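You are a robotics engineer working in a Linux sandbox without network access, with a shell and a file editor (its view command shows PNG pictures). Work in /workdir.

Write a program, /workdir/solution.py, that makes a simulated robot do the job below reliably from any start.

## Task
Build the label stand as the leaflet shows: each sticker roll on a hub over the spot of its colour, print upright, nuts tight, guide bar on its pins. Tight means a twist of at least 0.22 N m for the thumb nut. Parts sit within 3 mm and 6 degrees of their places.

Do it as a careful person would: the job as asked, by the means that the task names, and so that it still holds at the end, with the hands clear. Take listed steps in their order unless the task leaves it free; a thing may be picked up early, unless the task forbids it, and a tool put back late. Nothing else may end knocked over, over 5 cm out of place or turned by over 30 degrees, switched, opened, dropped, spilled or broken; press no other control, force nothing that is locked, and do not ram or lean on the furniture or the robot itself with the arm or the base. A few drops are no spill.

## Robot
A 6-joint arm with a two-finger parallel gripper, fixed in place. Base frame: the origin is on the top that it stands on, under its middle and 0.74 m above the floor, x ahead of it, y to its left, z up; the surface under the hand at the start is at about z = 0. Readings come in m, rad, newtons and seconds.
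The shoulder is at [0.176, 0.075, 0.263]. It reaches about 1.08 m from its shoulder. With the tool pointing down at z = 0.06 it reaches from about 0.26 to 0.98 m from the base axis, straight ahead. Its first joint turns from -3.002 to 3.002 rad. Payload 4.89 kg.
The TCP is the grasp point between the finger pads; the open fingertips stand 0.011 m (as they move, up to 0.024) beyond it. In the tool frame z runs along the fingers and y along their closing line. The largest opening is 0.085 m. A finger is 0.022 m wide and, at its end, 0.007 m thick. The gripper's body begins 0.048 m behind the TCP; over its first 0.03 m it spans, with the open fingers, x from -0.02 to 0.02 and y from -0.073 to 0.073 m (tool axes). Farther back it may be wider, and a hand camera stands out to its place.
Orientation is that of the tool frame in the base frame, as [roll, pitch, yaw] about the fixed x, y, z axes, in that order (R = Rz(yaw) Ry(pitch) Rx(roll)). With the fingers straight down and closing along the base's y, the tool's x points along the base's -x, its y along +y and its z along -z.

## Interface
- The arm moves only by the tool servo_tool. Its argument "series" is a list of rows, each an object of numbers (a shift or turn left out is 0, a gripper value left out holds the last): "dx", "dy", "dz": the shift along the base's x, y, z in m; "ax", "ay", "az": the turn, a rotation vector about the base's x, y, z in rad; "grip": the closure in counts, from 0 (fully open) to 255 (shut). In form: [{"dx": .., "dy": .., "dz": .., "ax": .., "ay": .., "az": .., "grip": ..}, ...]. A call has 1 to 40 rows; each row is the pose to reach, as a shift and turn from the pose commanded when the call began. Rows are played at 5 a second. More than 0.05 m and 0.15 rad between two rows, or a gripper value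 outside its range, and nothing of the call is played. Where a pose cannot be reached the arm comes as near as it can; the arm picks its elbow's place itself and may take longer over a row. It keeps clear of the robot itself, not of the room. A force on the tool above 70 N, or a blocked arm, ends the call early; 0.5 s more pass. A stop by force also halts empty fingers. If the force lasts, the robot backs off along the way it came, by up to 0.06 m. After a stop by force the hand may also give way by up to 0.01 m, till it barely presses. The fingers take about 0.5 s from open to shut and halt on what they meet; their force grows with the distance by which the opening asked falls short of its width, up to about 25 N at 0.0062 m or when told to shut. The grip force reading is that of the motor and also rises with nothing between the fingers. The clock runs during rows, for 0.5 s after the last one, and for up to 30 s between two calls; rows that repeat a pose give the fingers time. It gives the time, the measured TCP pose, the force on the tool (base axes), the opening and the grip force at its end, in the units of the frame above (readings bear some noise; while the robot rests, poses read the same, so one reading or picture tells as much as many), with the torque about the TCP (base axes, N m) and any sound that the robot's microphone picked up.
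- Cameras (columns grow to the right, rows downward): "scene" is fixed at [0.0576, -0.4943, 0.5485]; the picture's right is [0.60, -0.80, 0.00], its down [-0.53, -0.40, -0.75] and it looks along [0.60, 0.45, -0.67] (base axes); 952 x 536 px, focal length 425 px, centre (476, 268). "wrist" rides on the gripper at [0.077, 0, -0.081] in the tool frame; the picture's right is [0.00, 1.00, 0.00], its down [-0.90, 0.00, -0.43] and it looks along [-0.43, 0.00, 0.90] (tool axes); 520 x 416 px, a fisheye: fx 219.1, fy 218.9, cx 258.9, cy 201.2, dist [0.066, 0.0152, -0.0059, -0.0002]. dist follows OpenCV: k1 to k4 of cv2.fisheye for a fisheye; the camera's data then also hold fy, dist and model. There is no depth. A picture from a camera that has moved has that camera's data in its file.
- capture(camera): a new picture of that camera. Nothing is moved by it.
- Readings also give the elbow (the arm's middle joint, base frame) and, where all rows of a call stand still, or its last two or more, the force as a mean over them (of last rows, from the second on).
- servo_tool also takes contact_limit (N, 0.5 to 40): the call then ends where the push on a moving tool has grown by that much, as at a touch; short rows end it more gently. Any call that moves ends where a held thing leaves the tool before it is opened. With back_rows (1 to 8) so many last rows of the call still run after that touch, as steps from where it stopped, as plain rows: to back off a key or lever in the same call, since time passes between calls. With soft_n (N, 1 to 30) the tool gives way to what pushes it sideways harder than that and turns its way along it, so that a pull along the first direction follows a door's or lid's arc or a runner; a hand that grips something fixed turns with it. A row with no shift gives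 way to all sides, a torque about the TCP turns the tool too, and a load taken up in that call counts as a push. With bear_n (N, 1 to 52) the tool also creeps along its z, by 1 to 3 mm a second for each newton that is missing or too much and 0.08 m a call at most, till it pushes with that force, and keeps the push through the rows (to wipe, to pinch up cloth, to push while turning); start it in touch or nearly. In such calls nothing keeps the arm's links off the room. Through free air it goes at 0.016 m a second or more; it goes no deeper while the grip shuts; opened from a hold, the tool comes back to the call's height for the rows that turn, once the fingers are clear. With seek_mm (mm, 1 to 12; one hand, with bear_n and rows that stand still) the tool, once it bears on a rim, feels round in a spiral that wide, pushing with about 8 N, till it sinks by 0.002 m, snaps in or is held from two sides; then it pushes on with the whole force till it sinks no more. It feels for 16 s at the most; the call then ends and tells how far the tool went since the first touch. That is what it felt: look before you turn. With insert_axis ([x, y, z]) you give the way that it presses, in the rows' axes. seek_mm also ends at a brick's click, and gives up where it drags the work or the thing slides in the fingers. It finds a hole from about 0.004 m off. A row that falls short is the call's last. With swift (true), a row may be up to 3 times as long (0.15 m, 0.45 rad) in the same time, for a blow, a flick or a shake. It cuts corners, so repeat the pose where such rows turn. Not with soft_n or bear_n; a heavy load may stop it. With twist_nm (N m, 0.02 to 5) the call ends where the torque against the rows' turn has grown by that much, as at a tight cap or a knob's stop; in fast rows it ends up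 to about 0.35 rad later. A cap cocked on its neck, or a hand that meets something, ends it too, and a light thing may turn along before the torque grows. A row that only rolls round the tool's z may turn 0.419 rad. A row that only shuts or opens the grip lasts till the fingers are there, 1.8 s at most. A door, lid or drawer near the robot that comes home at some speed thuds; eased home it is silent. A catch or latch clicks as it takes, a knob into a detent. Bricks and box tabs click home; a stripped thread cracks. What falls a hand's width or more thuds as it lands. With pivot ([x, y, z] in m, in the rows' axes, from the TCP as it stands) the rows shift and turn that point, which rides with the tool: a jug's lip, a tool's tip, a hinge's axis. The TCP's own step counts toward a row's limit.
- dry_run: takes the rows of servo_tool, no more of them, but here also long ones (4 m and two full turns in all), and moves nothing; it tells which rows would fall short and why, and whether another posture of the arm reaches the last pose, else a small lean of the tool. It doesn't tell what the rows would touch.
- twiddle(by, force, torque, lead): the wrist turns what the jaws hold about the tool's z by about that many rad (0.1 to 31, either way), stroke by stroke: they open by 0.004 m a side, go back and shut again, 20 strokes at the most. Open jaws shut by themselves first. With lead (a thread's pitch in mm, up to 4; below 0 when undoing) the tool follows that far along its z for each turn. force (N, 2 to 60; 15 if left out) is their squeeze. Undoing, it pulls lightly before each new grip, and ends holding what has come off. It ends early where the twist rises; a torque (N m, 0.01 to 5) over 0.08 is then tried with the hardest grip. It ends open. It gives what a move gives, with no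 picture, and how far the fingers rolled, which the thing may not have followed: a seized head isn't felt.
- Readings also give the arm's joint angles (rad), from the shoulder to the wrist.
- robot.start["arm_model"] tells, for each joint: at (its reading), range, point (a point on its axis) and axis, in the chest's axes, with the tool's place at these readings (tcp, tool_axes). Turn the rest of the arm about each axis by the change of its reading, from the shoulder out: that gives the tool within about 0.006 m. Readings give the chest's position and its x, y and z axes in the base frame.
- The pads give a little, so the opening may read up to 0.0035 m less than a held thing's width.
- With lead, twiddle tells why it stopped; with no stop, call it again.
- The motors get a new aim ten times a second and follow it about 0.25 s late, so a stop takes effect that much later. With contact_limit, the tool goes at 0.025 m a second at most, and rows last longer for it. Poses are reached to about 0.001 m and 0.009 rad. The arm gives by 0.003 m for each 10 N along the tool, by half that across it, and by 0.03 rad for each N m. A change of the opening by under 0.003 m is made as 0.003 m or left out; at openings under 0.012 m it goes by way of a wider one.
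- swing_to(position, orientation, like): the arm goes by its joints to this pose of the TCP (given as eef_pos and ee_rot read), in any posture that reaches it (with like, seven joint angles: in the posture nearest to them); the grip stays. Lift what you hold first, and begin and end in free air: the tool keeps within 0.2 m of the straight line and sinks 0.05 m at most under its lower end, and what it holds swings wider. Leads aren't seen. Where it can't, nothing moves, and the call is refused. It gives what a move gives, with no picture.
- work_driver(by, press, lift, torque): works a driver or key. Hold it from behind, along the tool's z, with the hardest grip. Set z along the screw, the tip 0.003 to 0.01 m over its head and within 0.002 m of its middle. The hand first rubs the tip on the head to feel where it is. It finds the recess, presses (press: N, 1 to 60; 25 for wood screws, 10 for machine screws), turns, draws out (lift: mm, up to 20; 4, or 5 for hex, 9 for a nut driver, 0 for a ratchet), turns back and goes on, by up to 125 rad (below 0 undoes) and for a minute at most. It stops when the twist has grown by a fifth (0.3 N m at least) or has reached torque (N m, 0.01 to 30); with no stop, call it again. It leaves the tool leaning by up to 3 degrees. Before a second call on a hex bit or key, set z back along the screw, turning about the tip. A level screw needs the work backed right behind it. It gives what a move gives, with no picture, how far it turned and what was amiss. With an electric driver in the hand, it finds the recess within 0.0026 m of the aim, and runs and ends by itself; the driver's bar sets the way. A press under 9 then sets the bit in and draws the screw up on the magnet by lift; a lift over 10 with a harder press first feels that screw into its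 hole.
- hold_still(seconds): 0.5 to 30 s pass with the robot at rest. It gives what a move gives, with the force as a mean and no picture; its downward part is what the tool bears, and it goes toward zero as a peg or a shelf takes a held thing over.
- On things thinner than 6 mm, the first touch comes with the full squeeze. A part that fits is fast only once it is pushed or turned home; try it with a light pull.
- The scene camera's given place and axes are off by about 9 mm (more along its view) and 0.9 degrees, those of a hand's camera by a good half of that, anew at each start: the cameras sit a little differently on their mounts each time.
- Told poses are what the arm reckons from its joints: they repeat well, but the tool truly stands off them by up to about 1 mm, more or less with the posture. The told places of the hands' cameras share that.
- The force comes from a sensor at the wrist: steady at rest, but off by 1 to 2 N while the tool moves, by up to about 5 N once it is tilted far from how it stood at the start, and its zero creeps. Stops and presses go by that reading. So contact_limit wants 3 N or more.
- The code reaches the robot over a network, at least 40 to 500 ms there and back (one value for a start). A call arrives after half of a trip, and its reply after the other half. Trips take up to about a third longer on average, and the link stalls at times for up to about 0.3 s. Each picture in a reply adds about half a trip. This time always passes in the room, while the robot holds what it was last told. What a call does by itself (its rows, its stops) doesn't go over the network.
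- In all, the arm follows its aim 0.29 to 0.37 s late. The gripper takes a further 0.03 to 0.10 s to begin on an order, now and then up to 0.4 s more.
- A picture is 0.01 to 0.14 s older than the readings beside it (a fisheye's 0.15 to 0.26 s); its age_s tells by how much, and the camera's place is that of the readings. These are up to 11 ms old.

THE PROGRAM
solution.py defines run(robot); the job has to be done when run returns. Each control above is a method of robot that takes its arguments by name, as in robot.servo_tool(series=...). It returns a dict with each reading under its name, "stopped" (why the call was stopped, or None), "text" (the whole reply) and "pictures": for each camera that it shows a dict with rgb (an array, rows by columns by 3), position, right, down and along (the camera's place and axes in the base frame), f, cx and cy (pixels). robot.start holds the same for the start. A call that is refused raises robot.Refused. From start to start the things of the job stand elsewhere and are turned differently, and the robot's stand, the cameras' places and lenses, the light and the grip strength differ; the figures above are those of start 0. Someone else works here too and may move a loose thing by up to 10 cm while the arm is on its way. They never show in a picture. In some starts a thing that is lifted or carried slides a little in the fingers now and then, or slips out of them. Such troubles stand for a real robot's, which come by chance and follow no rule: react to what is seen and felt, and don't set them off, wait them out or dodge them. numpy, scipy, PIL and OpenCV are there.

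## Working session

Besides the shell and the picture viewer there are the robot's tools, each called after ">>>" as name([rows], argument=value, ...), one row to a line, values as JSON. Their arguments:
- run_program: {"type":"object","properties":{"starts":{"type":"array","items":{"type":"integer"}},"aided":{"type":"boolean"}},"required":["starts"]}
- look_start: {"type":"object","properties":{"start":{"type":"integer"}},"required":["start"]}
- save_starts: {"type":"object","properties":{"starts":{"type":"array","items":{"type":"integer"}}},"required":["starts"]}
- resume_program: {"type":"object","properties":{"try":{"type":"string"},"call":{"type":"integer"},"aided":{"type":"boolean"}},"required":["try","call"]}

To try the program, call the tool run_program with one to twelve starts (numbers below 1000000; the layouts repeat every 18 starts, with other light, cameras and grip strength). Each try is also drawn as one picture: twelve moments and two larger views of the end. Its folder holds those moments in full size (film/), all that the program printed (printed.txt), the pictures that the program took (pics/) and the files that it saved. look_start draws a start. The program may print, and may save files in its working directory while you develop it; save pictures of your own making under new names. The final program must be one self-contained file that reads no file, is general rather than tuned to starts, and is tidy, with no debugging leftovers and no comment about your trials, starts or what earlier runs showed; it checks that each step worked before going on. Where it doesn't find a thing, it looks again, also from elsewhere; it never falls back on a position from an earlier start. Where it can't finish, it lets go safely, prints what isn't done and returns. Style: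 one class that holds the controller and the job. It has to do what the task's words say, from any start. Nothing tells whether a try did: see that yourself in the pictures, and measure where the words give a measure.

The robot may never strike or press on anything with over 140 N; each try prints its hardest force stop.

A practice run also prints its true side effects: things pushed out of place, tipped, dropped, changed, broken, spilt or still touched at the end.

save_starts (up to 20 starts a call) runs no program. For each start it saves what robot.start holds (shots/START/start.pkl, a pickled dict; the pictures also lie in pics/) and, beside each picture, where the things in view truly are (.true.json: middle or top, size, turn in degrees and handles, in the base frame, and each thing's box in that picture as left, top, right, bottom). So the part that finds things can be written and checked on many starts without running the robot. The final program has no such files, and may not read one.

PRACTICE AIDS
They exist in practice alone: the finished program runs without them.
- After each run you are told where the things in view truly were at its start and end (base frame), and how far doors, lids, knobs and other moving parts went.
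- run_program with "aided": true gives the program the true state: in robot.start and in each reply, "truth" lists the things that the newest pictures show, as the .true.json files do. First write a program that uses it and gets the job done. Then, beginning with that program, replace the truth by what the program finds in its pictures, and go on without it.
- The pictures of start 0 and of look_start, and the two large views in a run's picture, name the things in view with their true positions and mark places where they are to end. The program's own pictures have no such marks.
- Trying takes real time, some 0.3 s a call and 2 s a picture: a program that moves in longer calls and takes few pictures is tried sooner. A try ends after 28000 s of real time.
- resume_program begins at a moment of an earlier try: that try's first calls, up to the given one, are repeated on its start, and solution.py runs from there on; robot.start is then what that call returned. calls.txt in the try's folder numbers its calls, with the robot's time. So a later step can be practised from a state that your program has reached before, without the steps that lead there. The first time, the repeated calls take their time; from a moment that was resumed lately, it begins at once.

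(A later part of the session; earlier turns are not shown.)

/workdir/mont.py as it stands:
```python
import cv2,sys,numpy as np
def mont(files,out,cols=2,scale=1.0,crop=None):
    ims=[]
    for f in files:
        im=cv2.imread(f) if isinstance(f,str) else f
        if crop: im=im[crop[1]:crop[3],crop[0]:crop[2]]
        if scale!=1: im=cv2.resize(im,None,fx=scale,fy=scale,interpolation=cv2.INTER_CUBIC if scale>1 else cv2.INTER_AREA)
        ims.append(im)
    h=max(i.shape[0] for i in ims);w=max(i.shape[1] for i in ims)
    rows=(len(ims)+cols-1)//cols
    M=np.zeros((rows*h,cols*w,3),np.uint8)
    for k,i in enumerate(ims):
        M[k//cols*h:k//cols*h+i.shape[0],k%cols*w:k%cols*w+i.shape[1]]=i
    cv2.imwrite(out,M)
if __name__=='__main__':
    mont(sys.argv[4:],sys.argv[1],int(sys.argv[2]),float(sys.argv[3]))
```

View /workdir/view/a.png

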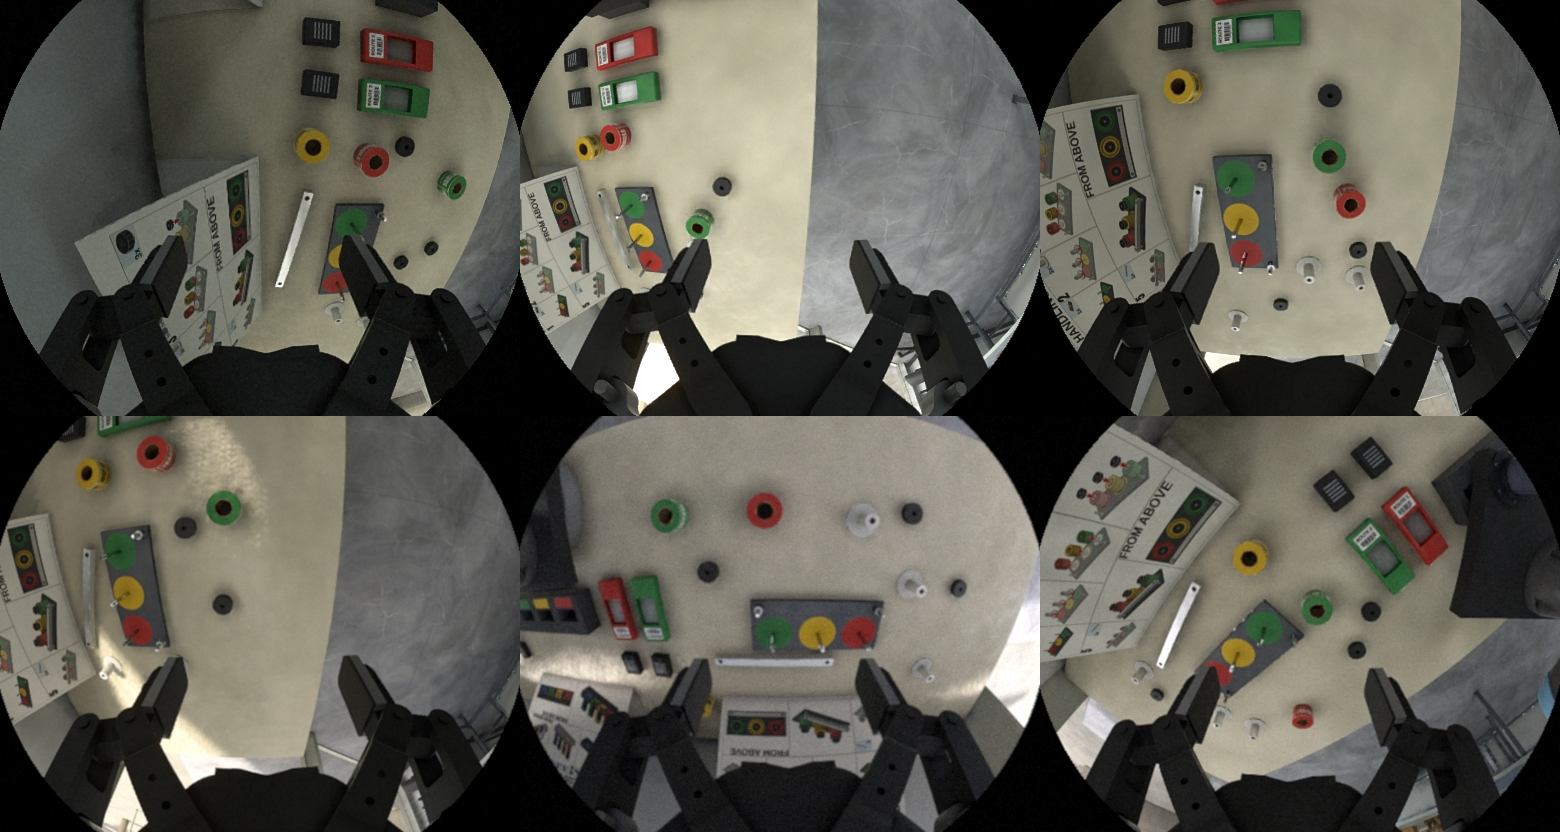

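View /workdir/view/b.png

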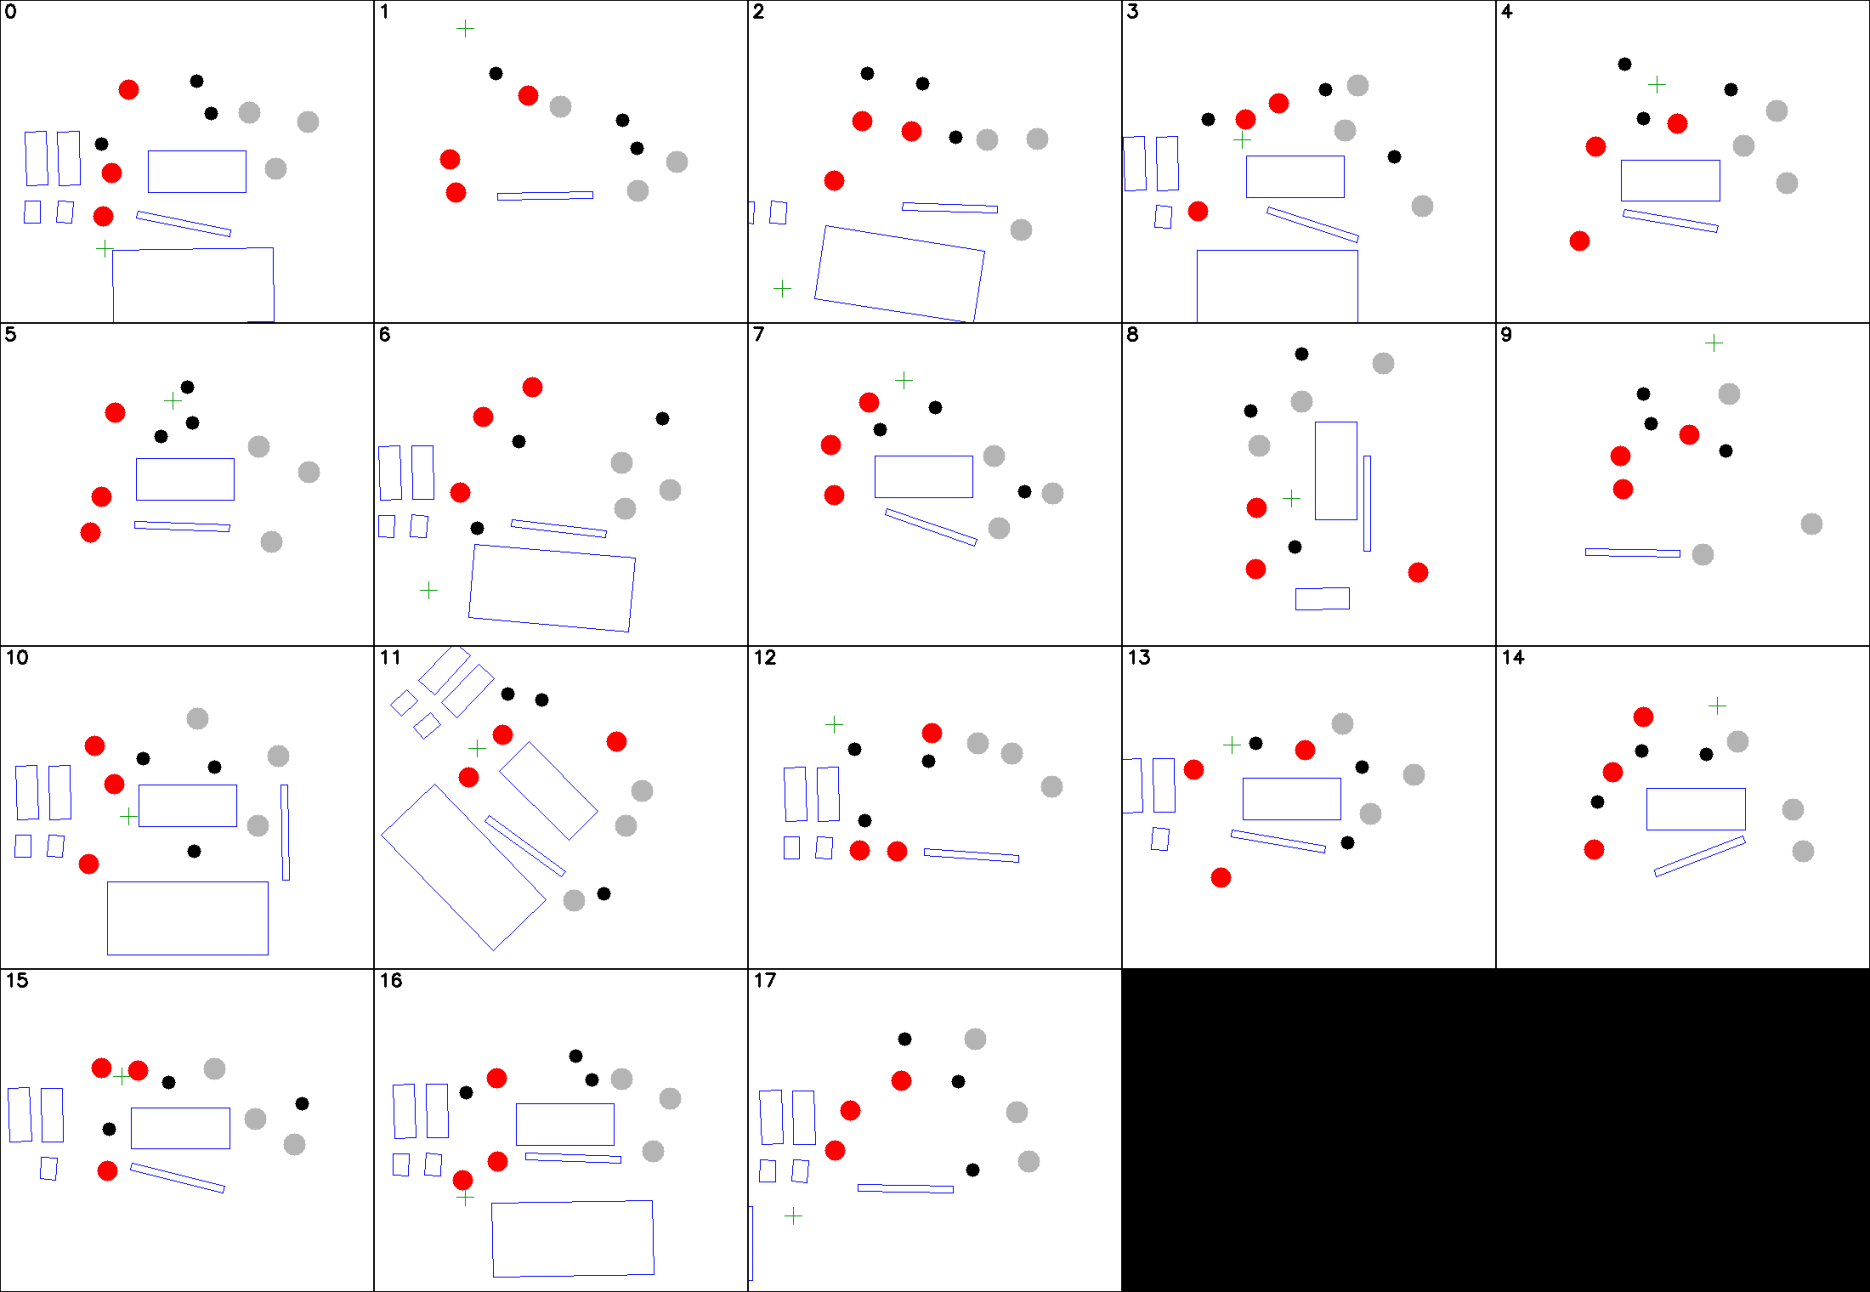

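```bash
cd /workdir; mkdir -p dev; cat > dev/base.py <<'E'
import numpy as np, pickle, time, os
from scipy.spatial.transform import Rotation as Rot
DOWN=np.diag([-1.,1.,-1.])
def down(yaw,tilt=0.):
    return Rot.from_euler('z',yaw).as_matrix()@DOWN@Rot.from_euler('y',tilt).as_matrix()
class A:
    def __init__(s,robot):
        s.r=robot; s.last=robot.start; s.p=np.array(s.last['eef_pos']); s.R=Rot.from_euler('xyz',s.last['ee_rot']).as_matrix(); s.pics=[]
    def mp(s): return np.array(s.last['eef_pos'])
    def mR(s): return Rot.from_euler('xyz',s.last['ee_rot']).as_matrix()
    def sync(s): s.p=s.mp(); s.R=s.mR()
    def show(s,tag):
        l=s.last
        print(tag,'t',l['clock'],'p',l['eef_pos'],'err',((s.mp()-s.p)*1000).round(1),(Rot.from_matrix(s.mR()@s.R.T).as_rotvec()*1000).round(0),'F',l['ft_force'],'T',l['torque'],'op',l['opening'],l['grasp_force'],'stop',l['stopped'],list(l.get('pictures',{})))
    def move(s,p=None,R=None,grip=None,step=0.04,tag='mv',hold=0,astep=0.14,**kw):
        p=s.p if p is None else np.array(p,float); R=s.R if R is None else R
        d=p-s.p; rv=Rot.from_matrix(R@s.R.T).as_rotvec()
        n=int(max(1,np.ceil(np.linalg.norm(d)/step),np.ceil(np.linalg.norm(rv)/astep)))
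        rows=[]
        for k in list(range(1,n+1))+[n]*hold:
            row=dict(zip(('dx','dy','dz','ax','ay','az'),map(float,np.r_[d,rv]*k/n)))
            if grip is not None: row['grip']=grip
            rows.append(row)
        s.last=s.r.servo_tool(series=rows,**kw); s.p=p; s.R=R
        s.show(tag)
        return s.last
    def cap(s,cam='wrist',tag=''):
        r=s.r.capture(camera=cam); pic=dict(r['pictures'][cam]); pic['eef_pos']=r.get('eef_pos',s.last['eef_pos']); pic['ee_rot']=r.get('ee_rot',s.last['ee_rot']); pic['tag']=tag; pic['truth']=r.get('truth'); pic['cam']=cam
        s.pics.append(pic); return r
    def save(s): pickle.dump(s.pics,open('pics.pkl','wb'))
    def truth(s,name,r=None):
        return [t for t in (r or s.r.start)['truth'] if t['name']==name]
    def view(s,target,yaw,dist,tilt=0.445,tag=''):
        R=down(yaw,tilt); along=R@np.array([-0.4305,0,0.9026])
        cam=np.array(target)-along*dist
        s.move(cam-R@np.array([0.0765,0.0008,-0.0812]),R,hold=1)
        return s.cap(tag=tag)
E
cat dev/base.py - > solution.py <<'E'
def run(robot):
    a=A(robot)
    print(os.getcwd(), robot.start['truth'] if not isinstance(robot.start['truth'],list) else robot.start['truth'][:2])
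    b=np.array(a.truth('label stand base')[0]['centre']); b[2]=0.01
    a.move([0.6,-0.2,0.3]); print(a.last['text']); print(a.last.keys())
    r=a.view(b,0,0.35,tag='b'); print(r['text'],r.keys())
    for yaw in (0,-0.8,-1.57,-2.3):
        a.view(b,yaw,0.24,tag='b')
    a.view(b,-1.57,0.24,tilt=0,tag='b')
    a.view(b+[0.08,0,0.03],-1.57,0.2,tilt=-0.3,tag='b')
    a.view(b+[-0.11,0.04,0.02],-1.57,0.19,tilt=-0.3,tag='b')
    a.move(a.p+[0,0,0.1])
    a.view([0.72,-0.5,0.13],-1.57,0.3,tilt=-0.5,tag='leaf')
    a.move([0.7,-0.1,0.2],down(-1.57))
    for n,i in (('thumb nut',2),('roll hub',1),('sticker roll',2)):
        c=np.array(a.truth(n)[i]['centre']); c[2]*=2
        a.view(c,-1.57,0.25,tilt=0,tag=n)
        a.view(c,-1.57,0.15,tilt=0.445,tag=n)
        a.view(c,-1.57,0.16,tilt=-0.4,tag=n)
        a.move(a.p+[0,0,0.1])
    a.save()
E
```

```text
(no output)
```

>>> run_program(starts=[0], aided=true)

```text
start 0: the program ran to its end; ended at 63 s after 42 calls; force stops 0; side effects: none; picture: runs/002_start0/film.png
truly, at the start (base frame, m): roll hub middle [1.02, -0.089, 0.023], turned 78.0 degrees; sticker roll middle [0.507, -0.223, 0.02], turned 74.0 degrees; roll hub middle [0.867, -0.065, 0.023], turned -44.0 degrees; sticker roll middle [0.485, -0.337, 0.02], turned 102.0 degrees; roll hub middle [0.937, -0.212, 0.023], turned 53.0 degrees; sticker roll middle [0.551, -0.004, 0.02], turned -45.0 degrees; guide bar middle [0.695, -0.356, 0.009], turned -11.0 degrees; thumb nut middle [0.766, -0.067, 0.009], turned -15.0 degrees; thumb nut middle [0.48, -0.148, 0.009], turned 74.0 degrees; thumb nut middle [0.729, 0.017, 0.009], turned 44.0 degrees; battery pack middle [0.385, -0.325, 0.011], turned 176.0 degrees; leaflet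 middle [0.72, -0.518, 0.133], turned -179.0 degrees; battery pack middle [0.3, -0.325, 0.011], turned 179.0 degrees; handheld scanner middle [0.395, -0.185, 0.011], turned -179.0 degrees; handheld scanner middle [0.31, -0.185, 0.011], turned -178.0 degrees; label stand base middle [0.73, -0.22, 0.037], turned -180.0 degrees
truly, at the end (base frame, m): roll hub middle [1.02, -0.089, 0.023], turned 78.0 degrees; sticker roll middle [0.507, -0.223, 0.02], turned 74.0 degrees; roll hub middle [0.867, -0.065, 0.023], turned -44.0 degrees; sticker roll middle [0.485, -0.337, 0.02], turned 102.0 degrees; roll hub middle [0.937, -0.212, 0.023], turned 53.0 degrees; sticker roll middle [0.551, -0.004, 0.02], turned -45.0 degrees; guide bar middle [0.695, -0.356, 0.009], turned -11.0 degrees; thumb nut middle [0.766, -0.067, 0.009], turned -15.0 degrees; thumb nut middle [0.48, -0.148, 0.009], turned 74.0 degrees; thumb nut middle [0.729, 0.017, 0.009], turned 44.0 degrees; handheld scanner middle [0.395, -0.185, 0.011], turned -179.0 degrees; label stand base middle [0.73, -0.22, 0.037], turned -180.0 degrees; handheld scanner middle [0.31, -0.185, 0.011], turned -178.0 degrees; battery pack middle [0.385, -0.325, 0.011], turned 176.0 degrees
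53] err [-0.1 -0.1 -0.1] [ 2. -0. -4.] F [-0.5, 0.0, -0.4] T [0.0, -0.07, -0.01] op 0.0853 0.1 stop None []
mv t 21.3 p [0.809, -0.181, 0.1323] err [-0.2  0.5  0.3] [ 2. -0. -0.] F [-1.2, -0.6, -0.3] T [0.06, -0.16, 0.03] op 0.0853 0.1 stop None []
mv t 24.1 p [0.6194, -0.1485, 0.1152] err [ 0.2 -0.2  0.5] [ 2. -2. -0.] F [-0.6, -1.4, -0.3] T [0.19, -0.06, 0.03] op 0.0853 0.1 stop None []
mv t 26.2 p [0.6195, -0.1483, 0.2147] err [ 0.3 -0.   0. ] [ 2. -0. -0.] F [-0.9, -0.5, 0.2] T [0.08, -0.11, 0.02] op 0.0853 0.0 stop None []
mv t 29.0 p [0.7193, -0.3636, 0.2714] err [ 0.2 -0.7  0.3] [-3. -1.  1.] F [-0.6, -1.6, 0.2] T [0.2, -0.04, 0.02] op 0.0853 0.2 stop None []
mv t 31.9 p [0.7, -0.0999, 0.2003] err [0.  0.1 0.3] [-3.  2.  1.] F [-0.2, -0.4, -0.6] T [0.04, -0.05, 0.0] op 0.0853 0.1 stop None []
mv t 34.1 p [0.7277, 0.0484, 0.1624] err [-0.5  0.3 -0. ] [-2.  2.  1.] F [-0.7, -0.3, -0.2] T [0.04, -0.12, 0.0] op 0.0853 0.0 stop None []
mv t 36.6 p [0.7287, -0.0172, 0.0617] err [ 0.5 -0.1 -0.1] [ 0.  0. -3.] F [0.9, 1.2, 0.0] T [-0.17, 0.11, 0.07] op 0.0853 0.1 stop None []
mv t 39.9 p [0.7281, 0.0345, 0.0792] err [-0.1 -0.1  0. ] [ 0.  0. -5.] F [-0.8, -1.9, 0.0] T [0.23, -0.08, 0.03] op 0.0853 0.0 stop None []
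mv t 42.0 p [0.7282, 0.0345, 0.1791] err [ 0.  -0.1 -0.1] [ 2.  0. -5.] F [-0.8, -1.4, -0.1] T [0.18, -0.07, 0.03] op 0.0853 0.1 stop None []
mv t 44.0 p [0.866, -0.0342, 0.1904] err [-0.2 -0.3 -0. ] [ 0.  4. -3.] F [-0.5, 0.3, -0.4] T [-0.06, -0.07, -0.01] op 0.0853 0.0 stop None []
mv t 46.6 p [0.8665, -0.099, 0.0895] err [ 0.3  0.1 -0.3] [-2.  3.  3.] F [0.6, 1.7, -0.1] T [-0.22, 0.06, 0.06] op 0.0853 0.1 stop None []
mv t 49.7 p [0.8663, -0.0478, 0.1073] err [ 0.1 -0.4  0.1] [-0.  1. -1.] F [-0.6, -1.8, -0.1] T [0.2, -0.05, 0.02] op 0.0853 0.0 stop None []
mv t 51.9 p [0.8665, -0.0474, 0.2073] err [0.3 0.  0.1] [ 2.  1. -1.] F [-0.3, -1.3, 0.1] T [0.17, -0.01, -0.01] op 0.0853 0.1 stop None []
mv t 54.9 p [0.5503, 0.027, 0.1848] err [ 0.1 -0.1  0.3] [ 3. -2.  1.] F [0.6, 0.4, 0.0] T [-0.07, 0.09, 0.0] op 0.0853 0.0 stop None []
mv t 57.5 p [0.5505, -0.0385, 0.084] err [ 0.3 -0.4  0.2] [ 5.  1. -2.] F [0.6, 1.8, -0.1] T [-0.24, 0.06, 0.06] op 0.0853 0.0 stop None []
mv t 60.7 p [0.5507, 0.0133, 0.1008] err [ 0.5 -0.3 -0.4] [ 0.  1. -3.] F [-1.1, -1.7, -0.1] T [0.21, -0.12, 0.05] op 0.0853 0.0 stop None []
mv t 62.8 p [0.5507, 0.0134, 0.2011] err [ 0.5 -0.2 -0.1] [ 0.  0. -3.] F [-0.8, -1.7, -0.2] T [0.2, -0.07, 0.03] op 0.0853 0.0 stop None []
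```

```bash
cd /workdir; ls runs/002_start0 runs/002_start0/pics | head -30; head -50 runs/002_start0/printed.txt | cut -c1-500; head -5 runs/002_start0/calls.txt | cut -c1-200
python3 - <<'E'
import pickle,cv2
from mont import mont
P=pickle.load(open('runs/002_start0/pics.pkl','rb'))
mont([p['rgb'][...,::-1] for p in P[:9]],'view/a.png',3,1.2)
mont([p['rgb'][130:290,179:339,::-1] for p in P[9:]],'view/b.png',3,2.5)
E
```

```text
runs/002_start0:
calls.txt
film
film.png
pics
pics.pkl
printed.txt
solution.py

runs/002_start0/pics:
000_scene.json
000_scene.png
000_wrist.json
000_wrist.png
003_wrist.json
003_wrist.png
006_wrist.json
006_wrist.png
008_wrist.json
008_wrist.png
011_wrist.json
011_wrist.png
013_wrist.json
013_wrist.png
016_wrist.json
016_wrist.png
018_wrist.json
018_wrist.png
021_wrist.json
021_wrist.png
/workdir/runs/002_start0 [{'name': 'roll hub', 'centre': [1.02, -0.089, 0.023], 'size': [0.058, 0.058, 0.046], 'yaw': 78.0, 'tilt': 0, 'foot_top_z': [0.0, 0.046]}, {'name': 'sticker roll', 'centre': [0.507, -0.223, 0.02], 'size': [0.054, 0.054, 0.04], 'yaw': 74.0, 'tilt': 0, 'foot_top_z': [0.0, 0.04]}]
mv t 2.3 p [0.6, -0.2002, 0.3004] err [ 0.  -0.2  0.4] [-2. -0. -0.] F [0.0, -0.3, 0.1] T [0.05, -0.01, 0.0] op 0.0853 0.1 stop None []
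clock: 2.3
eef_pos: [0.6, -0.2002, 0.3004]
ee_rot: [-3.14, 0.0, -3.141]
ft_force: [0.0, -0.3, 0.1]
torque: [0.05, -0.01, 0.0]
opening: 0.0853
grasp_force: 0.1
joint angles: [-0.588, 0.22, 0.0, 1.705, 1.925, 1.573, -0.588]
elbow: [0.1411, -0.0449, 0.6778]
joints allow a turn about the tool's z of: [3.491, -2.443]
chest position: [0.0001, 0.0002, 0.2629]
chest axes: [[1.0, 0.0001, 0.0], [-0.0001, 1.0, 0.0], [0.0, 0.0, 1.0]]
dict_keys(['stopped', 'text', 'clock', 'eef_pos', 'ee_rot', 'ft_force', 'torque', 'opening', 'grasp_force', 'joint angles', 'elbow', "joints allow a turn about the tool's z of", 'chest position', 'chest axes', 'truth', 'pictures'])
mv t 4.5 p [0.7634, -0.2207, 0.2535] err [-0.7  0.1 -0.3] [-5.  0.  1.] F [-0.2, -0.1, 1.4] T [0.01, -0.09, 0.01] op 0.0853 0.0 stop None []
taken dict_keys(['stopped', 'text', 'taken', 'truth', 'pictures'])
mv t 6.9 p [0.7635, -0.2211, 0.1439] err [-0.6 -0.3  0.1] [-5. -2.  1.] F [-0.1, -0.9, 1.9] T [0.11, -0.12, -0.05] op 0.0853 0.1 stop None []
mv t 9.8 p [0.7539, -0.2452, 0.1437] err [ 0.7 -0.2 -0.1] [-2. -0.  1.] F [1.1, 1.1, 0.9] T [-0.18, 0.1, 0.11] op 0.0853 0.0 stop None []
mv t 12.8 p [0.7288, -0.2545, 0.1433] err [-0.4 -0.4 -0.5] [-0.  5.  2.] F [0.8, 1.6, 0.3] T [-0.24, 0.08, 0.06] op 0.0853 0.1 stop None []
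mv t 15.8 p [0.7067, -0.2452, 0.144] err [ 0.  -0.3  0.2] [2. 2. 5.] F [1.1, 1.5, -1.1] T [-0.16, 0.08, 0.0] op 0.0853 0.1 stop None []
mv t 18.9 p [0.7291, -0.1933, 0.1453] err [-0.1 -0.1 -0.1] [ 2. -0. -4.] F [-0.5, 0.0, -0.4] T [0.0, -0.07, -0.01] op 0.0853 0.1 stop None []
mv t 21.3 p [0.809, -0.181, 0.1323] err [-0.2  0.5  0.3] [ 2. -0. -0.] F [-1.2, -0.6, -0.3] T [0.06, -0.16, 0.03] op 0.0853 0.1 stop None []
mv t 24.1 p [0.6194, -0.1485, 0.1152] err [ 0.2 -0.2  0.5] [ 2. -2. -0.] F [-0.6, -1.4, -0.3] T [0.19, -0.06, 0.03] op 0.0853 0.1 stop None []
mv t 26.2 p [0.6195, -0.1483, 0.2147] err [ 0.3 -0.   0. ] [ 2. -0. -0.] F [-0.9, -0.5, 0.2] T [0.08, -0.11, 0.02] op 0.0853 0.0 stop None []
mv t 29.0 p [0.7193, -0.3636, 0.2714] err [ 0.2 -0.7  0.3] [-3. -1.  1.] F [-0.6, -1.6, 0.2] T [0.2, -0.04, 0.02] op 0.0853 0.2 stop None []
mv t 31.9 p [0.7, -0.0999, 0.2003] err [0.  0.1 0.3] [-3.  2.  1.] F [-0.2, -0.4, -0.6] T [0.04, -0.05, 0.0] op 0.0853 0.1 stop None []
mv t 34.1 p [0.7277, 0.0484, 0.1624] err [-0.5  0.3 -0. ] [-2.  2.  1.] F [-0.7, -0.3, -0.2] T [0.04, -0.12, 0.0] op 0.0853 0.0 stop None []
mv t 36.6 p [0.7287, -0.0172, 0.0617] err [ 0.5 -0.1 -0.1] [ 0.  0. -3.] F [0.9, 1.2, 0.0] T [-0.17, 0.11, 0.07] op 0.0853 0.1 stop None []
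mv t 39.9 p [0.7281, 0.0345, 0.0792] err [-0.1 -0.1  0. ] [ 0.  0. -5.] F [-0.8, -1.9, 0.0] T [0.23, -0.08, 0.03] op 0.0853 0.0 stop None []
mv t 42.0 p [0.7282, 0.0345, 0.1791] err [ 0.  -0.1 -0.1] [ 2.  0. -5.] F [-0.8, -1.4, -0.1] T [0.18, -0.07, 0.03] op 0.0853 0.1 stop None []
mv t 44.0 p [0.866, -0.0342, 0.1904] err [-0.2 -0.3 -0. ] [ 0.  4. -3.] F [-0.5, 0.3, -0.4] T [-0.06, -0.07, -0.01] op 0.0853 0.0 stop None []
mv t 46.6 p [0.8665, -0.099, 0.0895] err [ 0.3  0.1 -0.3] [-2.  3.  3.] F [0.6, 1.7, -0.1] T [-0.22, 0.06, 0.06] op 0.0853 0.1 stop None []
mv t 49.7 p [0.8663, -0.0478, 0.1073] err [ 0.1 -0.4  0.1] [-0.  1. -1.] F [-0.6, -1.8, -0.1] T [0.2, -0.05, 0.02] op 0.0853 0.0 stop None []
mv t 51.9 p [0.8665, -0.0474, 0.2073] err [0.3 0.  0.1] [ 2.  1. -1.] F [-0.3, -1.3, 0.1] T [0.17, -0.01, -0.01] op 0.0853 0.1 stop None []
mv t 54.9 p [0.5503, 0.027, 0.1848] err [ 0.1 -0.1  0.3] [ 3. -2.  1.] F [0.6, 0.4, 0.0] T [-0.07, 0.09, 0.0] op 0.0853 0.0 stop None []
mv t 57.5 p [0.5505, -0.0385, 0.084] err [ 0.3 -0.4  0.2] [ 5.  1. -2.] F [0.6, 1.8, -0.1] T [-0.24, 0.06, 0.06] op 0.0853 0.0 stop None []
mv t 60.7 p [0.5507, 0.0133, 0.1008] err [ 0.5 -0.3 -0.4] [ 0.  1. -3.] F [-1.1, -1.7, -0.1] T [0.21, -0.12, 0.05] op 0.0853 0.0 stop None []
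mv t 62.8 p [0.5507, 0.0134, 0.2011] err [ 0.5 -0.2 -0.1] [ 0.  0. -3.] F [-0.8, -1.7, -0.2] T [0.2, -0.07, 0.03] op 0.0853 0.0 stop None []
1 2.3 s servo_tool
2 4.5 s servo_tool
3 4.9 s capture
4 6.9 s servo_tool
5 7.2 s capture
```

View /workdir/view/a.png

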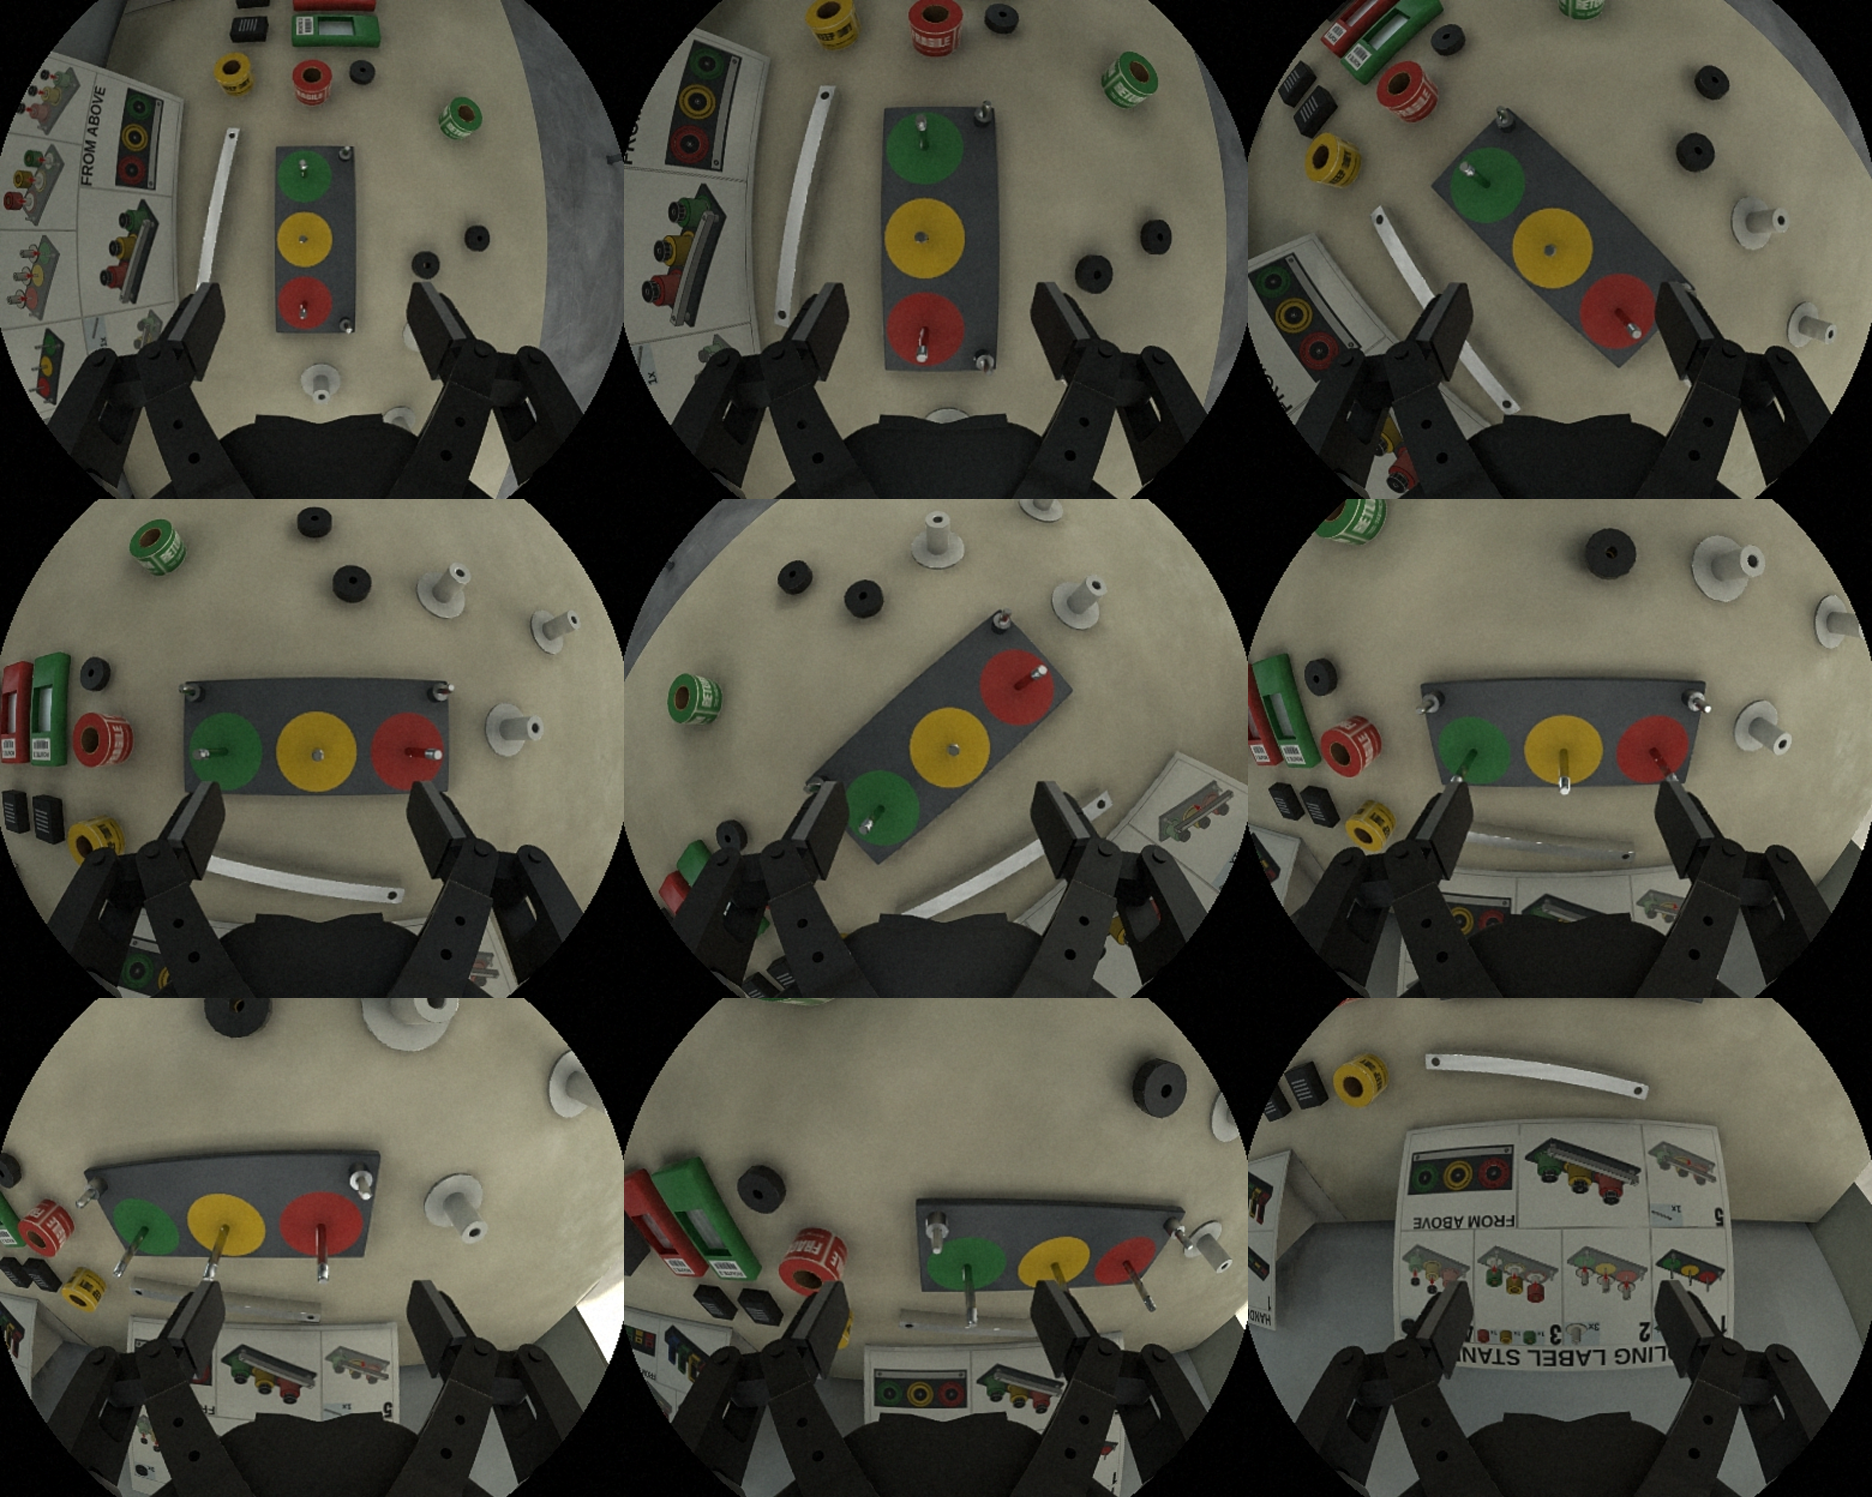

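View /workdir/view/b.png

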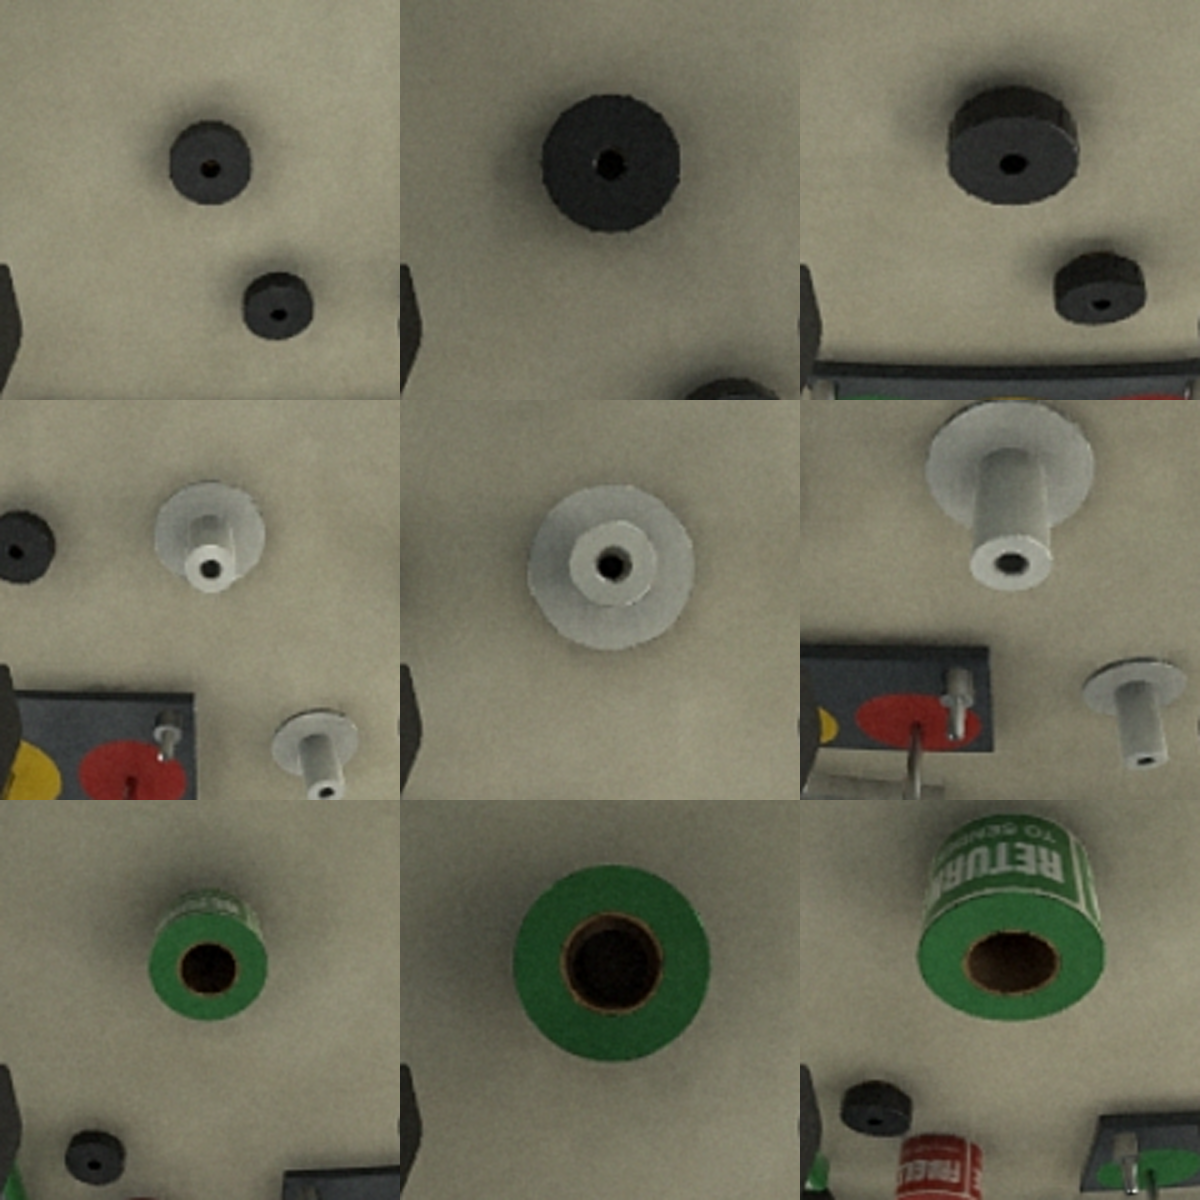

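```bash
cd /workdir; cat > dev/geo.py <<'E'
import numpy as np, cv2, pickle
from scipy.spatial.transform import Rotation as Rot
from scipy.optimize import least_squares
from scipy.ndimage import map_coordinates, gaussian_filter1d
def proj(P,pic,m):
    R=np.c_[pic['right'],pic['down'],pic['along']]
    q=((P-pic['position'])@R-m[:3])@Rot.from_rotvec(m[3:6]).as_matrix()
    r=np.hypot(q[...,0],q[...,1])+1e-12; th=np.arctan2(r,q[...,2]); k=pic['dist']
    e=m[6:] if len(m)>6 else np.zeros(4)
    td=th*(1+(k[0]+e[3])*th**2+k[1]*th**4+k[2]*th**6+k[3]*th**8)*(1+e[0])
    return np.stack([pic['f']*td*q[...,0]/r+pic['cx']+e[1],pic['fy']*td*q[...,1]/r+pic['cy']+e[2]],-1)
def ortho(pic,m,c,z,half=(0.15,0.08),res=0.0002):
    x=np.arange(-half[0],half[0],res);y=np.arange(half[1],-half[1],-res)
    X,Y=np.meshgrid(x+c[0],y+c[1]);uv=proj(np.stack([X,Y,np.full_like(X,z)],-1),pic,m).astype(np.float32)
    return cv2.remap(pic['rgb'],uv[...,0],uv[...,1],cv2.INTER_CUBIC)
def edges(img,uv,n,span):
    s=np.arange(-span-2,span+2.01,0.25)
    pts=uv[:,None]+n[:,None]*s[None,:,None]
    prof=np.stack([map_coordinates(img[...,c].astype(float),[pts[...,1],pts[...,0]],order=1) for c in range(3)],-1)
    g=np.linalg.norm(gaussian_filter1d(prof,2.5,axis=1,order=1),axis=-1)*4
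    g[:,:8]=0;g[:,-8:]=0
    i=g.argmax(1);a=np.arange(len(i));i=np.clip(i,1,len(s)-2)
    d=(g[a,i-1]-g[a,i+1])/(2*(g[a,i-1]-2*g[a,i]+g[a,i+1])-1e-9)
    return s[i]+np.clip(d,-1,1)*.25,g[a,i]
E
cat > dev/t1.py <<'E'
import sys;sys.path[:0]=['dev','.']
from geo import *
P=pickle.load(open('runs/002_start0/pics.pkl','rb'))[:8]
a=np.linspace(0,2*np.pi,60,endpoint=False)
def model(x,eps=0):
    cx,cy,yaw,pitch,r,z=x[:6]
    u=np.array([np.cos(yaw),np.sin(yaw),0])
    return np.concatenate([np.array([cx,cy,z])+k*pitch*u+(r+eps)*np.c_[np.cos(a),np.sin(a),0*a] for k in(-1,0,1)])
for nm in (6,10):
  x=np.r_[0.73,-0.232,0,0.084,0.036,0.01,np.zeros(nm)]
  for span in (8,6,4,2,1.5,1.5):
    obs=[]
    for p in P:
        uv=proj(model(x),p,x[6:]);t=np.roll(uv.reshape(3,60,2),-1,1)-np.roll(uv.reshape(3,60,2),1,1);t=t.reshape(-1,2);n=np.c_[t[:,1],-t[:,0]];n/=np.linalg.norm(n,axis=1)[:,None]
        d,g=edges(p['rgb'],uv,n,span);obs.append((uv+n*d[:,None],n))
    f=lambda x:np.concatenate([((proj(model(x),p,x[6:])-o)*n).sum(1) for p,(o,n) in zip(P,obs)])
    r=least_squares(f,x,loss='cauchy',f_scale=span/6,x_scale='jac');x=r.x
  print(np.round(x[:12]*1000,2),x[12:].round(4),np.median(abs(r.fun)),np.median(abs(r.fun.reshape(8,-1)),1).round(2))
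  if nm==6: np.save('dev/m0.npy',x[6:]);m=x[6:]
from mont import mont
ims=[]
for i in (3,6,7):
    im=ortho(P[i],m,(0.73,-0.22),0.01)[...,::-1].copy()
    cv2.rectangle(im,(750-640,400-270),(750+640,400+270),(0,255,255));ims.append(im)
mont(ims,'view/a.png',1,0.7)
E
python3 dev/t1.py
```

```text
[ 7.3017e+02 -2.3380e+02 -2.5000e-01  8.5020e+01  3.6030e+01  1.3460e+01
 -2.1500e+00  4.1200e+00  2.0300e+00  5.6000e-01 -5.4500e+00  3.7200e+00] [] 0.11359253428226078 [0.12 0.12 0.1  0.12 0.1  0.11 0.12 0.12]
[ 7.3013e+02 -2.3376e+02 -2.8000e-01  8.5000e+01  3.6020e+01  1.3430e+01
 -2.4700e+00  4.0000e+00  1.1400e+00  1.6100e+00 -1.2080e+01  3.7400e+00] [ 0.0042 -1.7265 -0.3068 -0.0029] 0.1118461227300849 [0.11 0.12 0.09 0.12 0.11 0.11 0.11 0.12]
```

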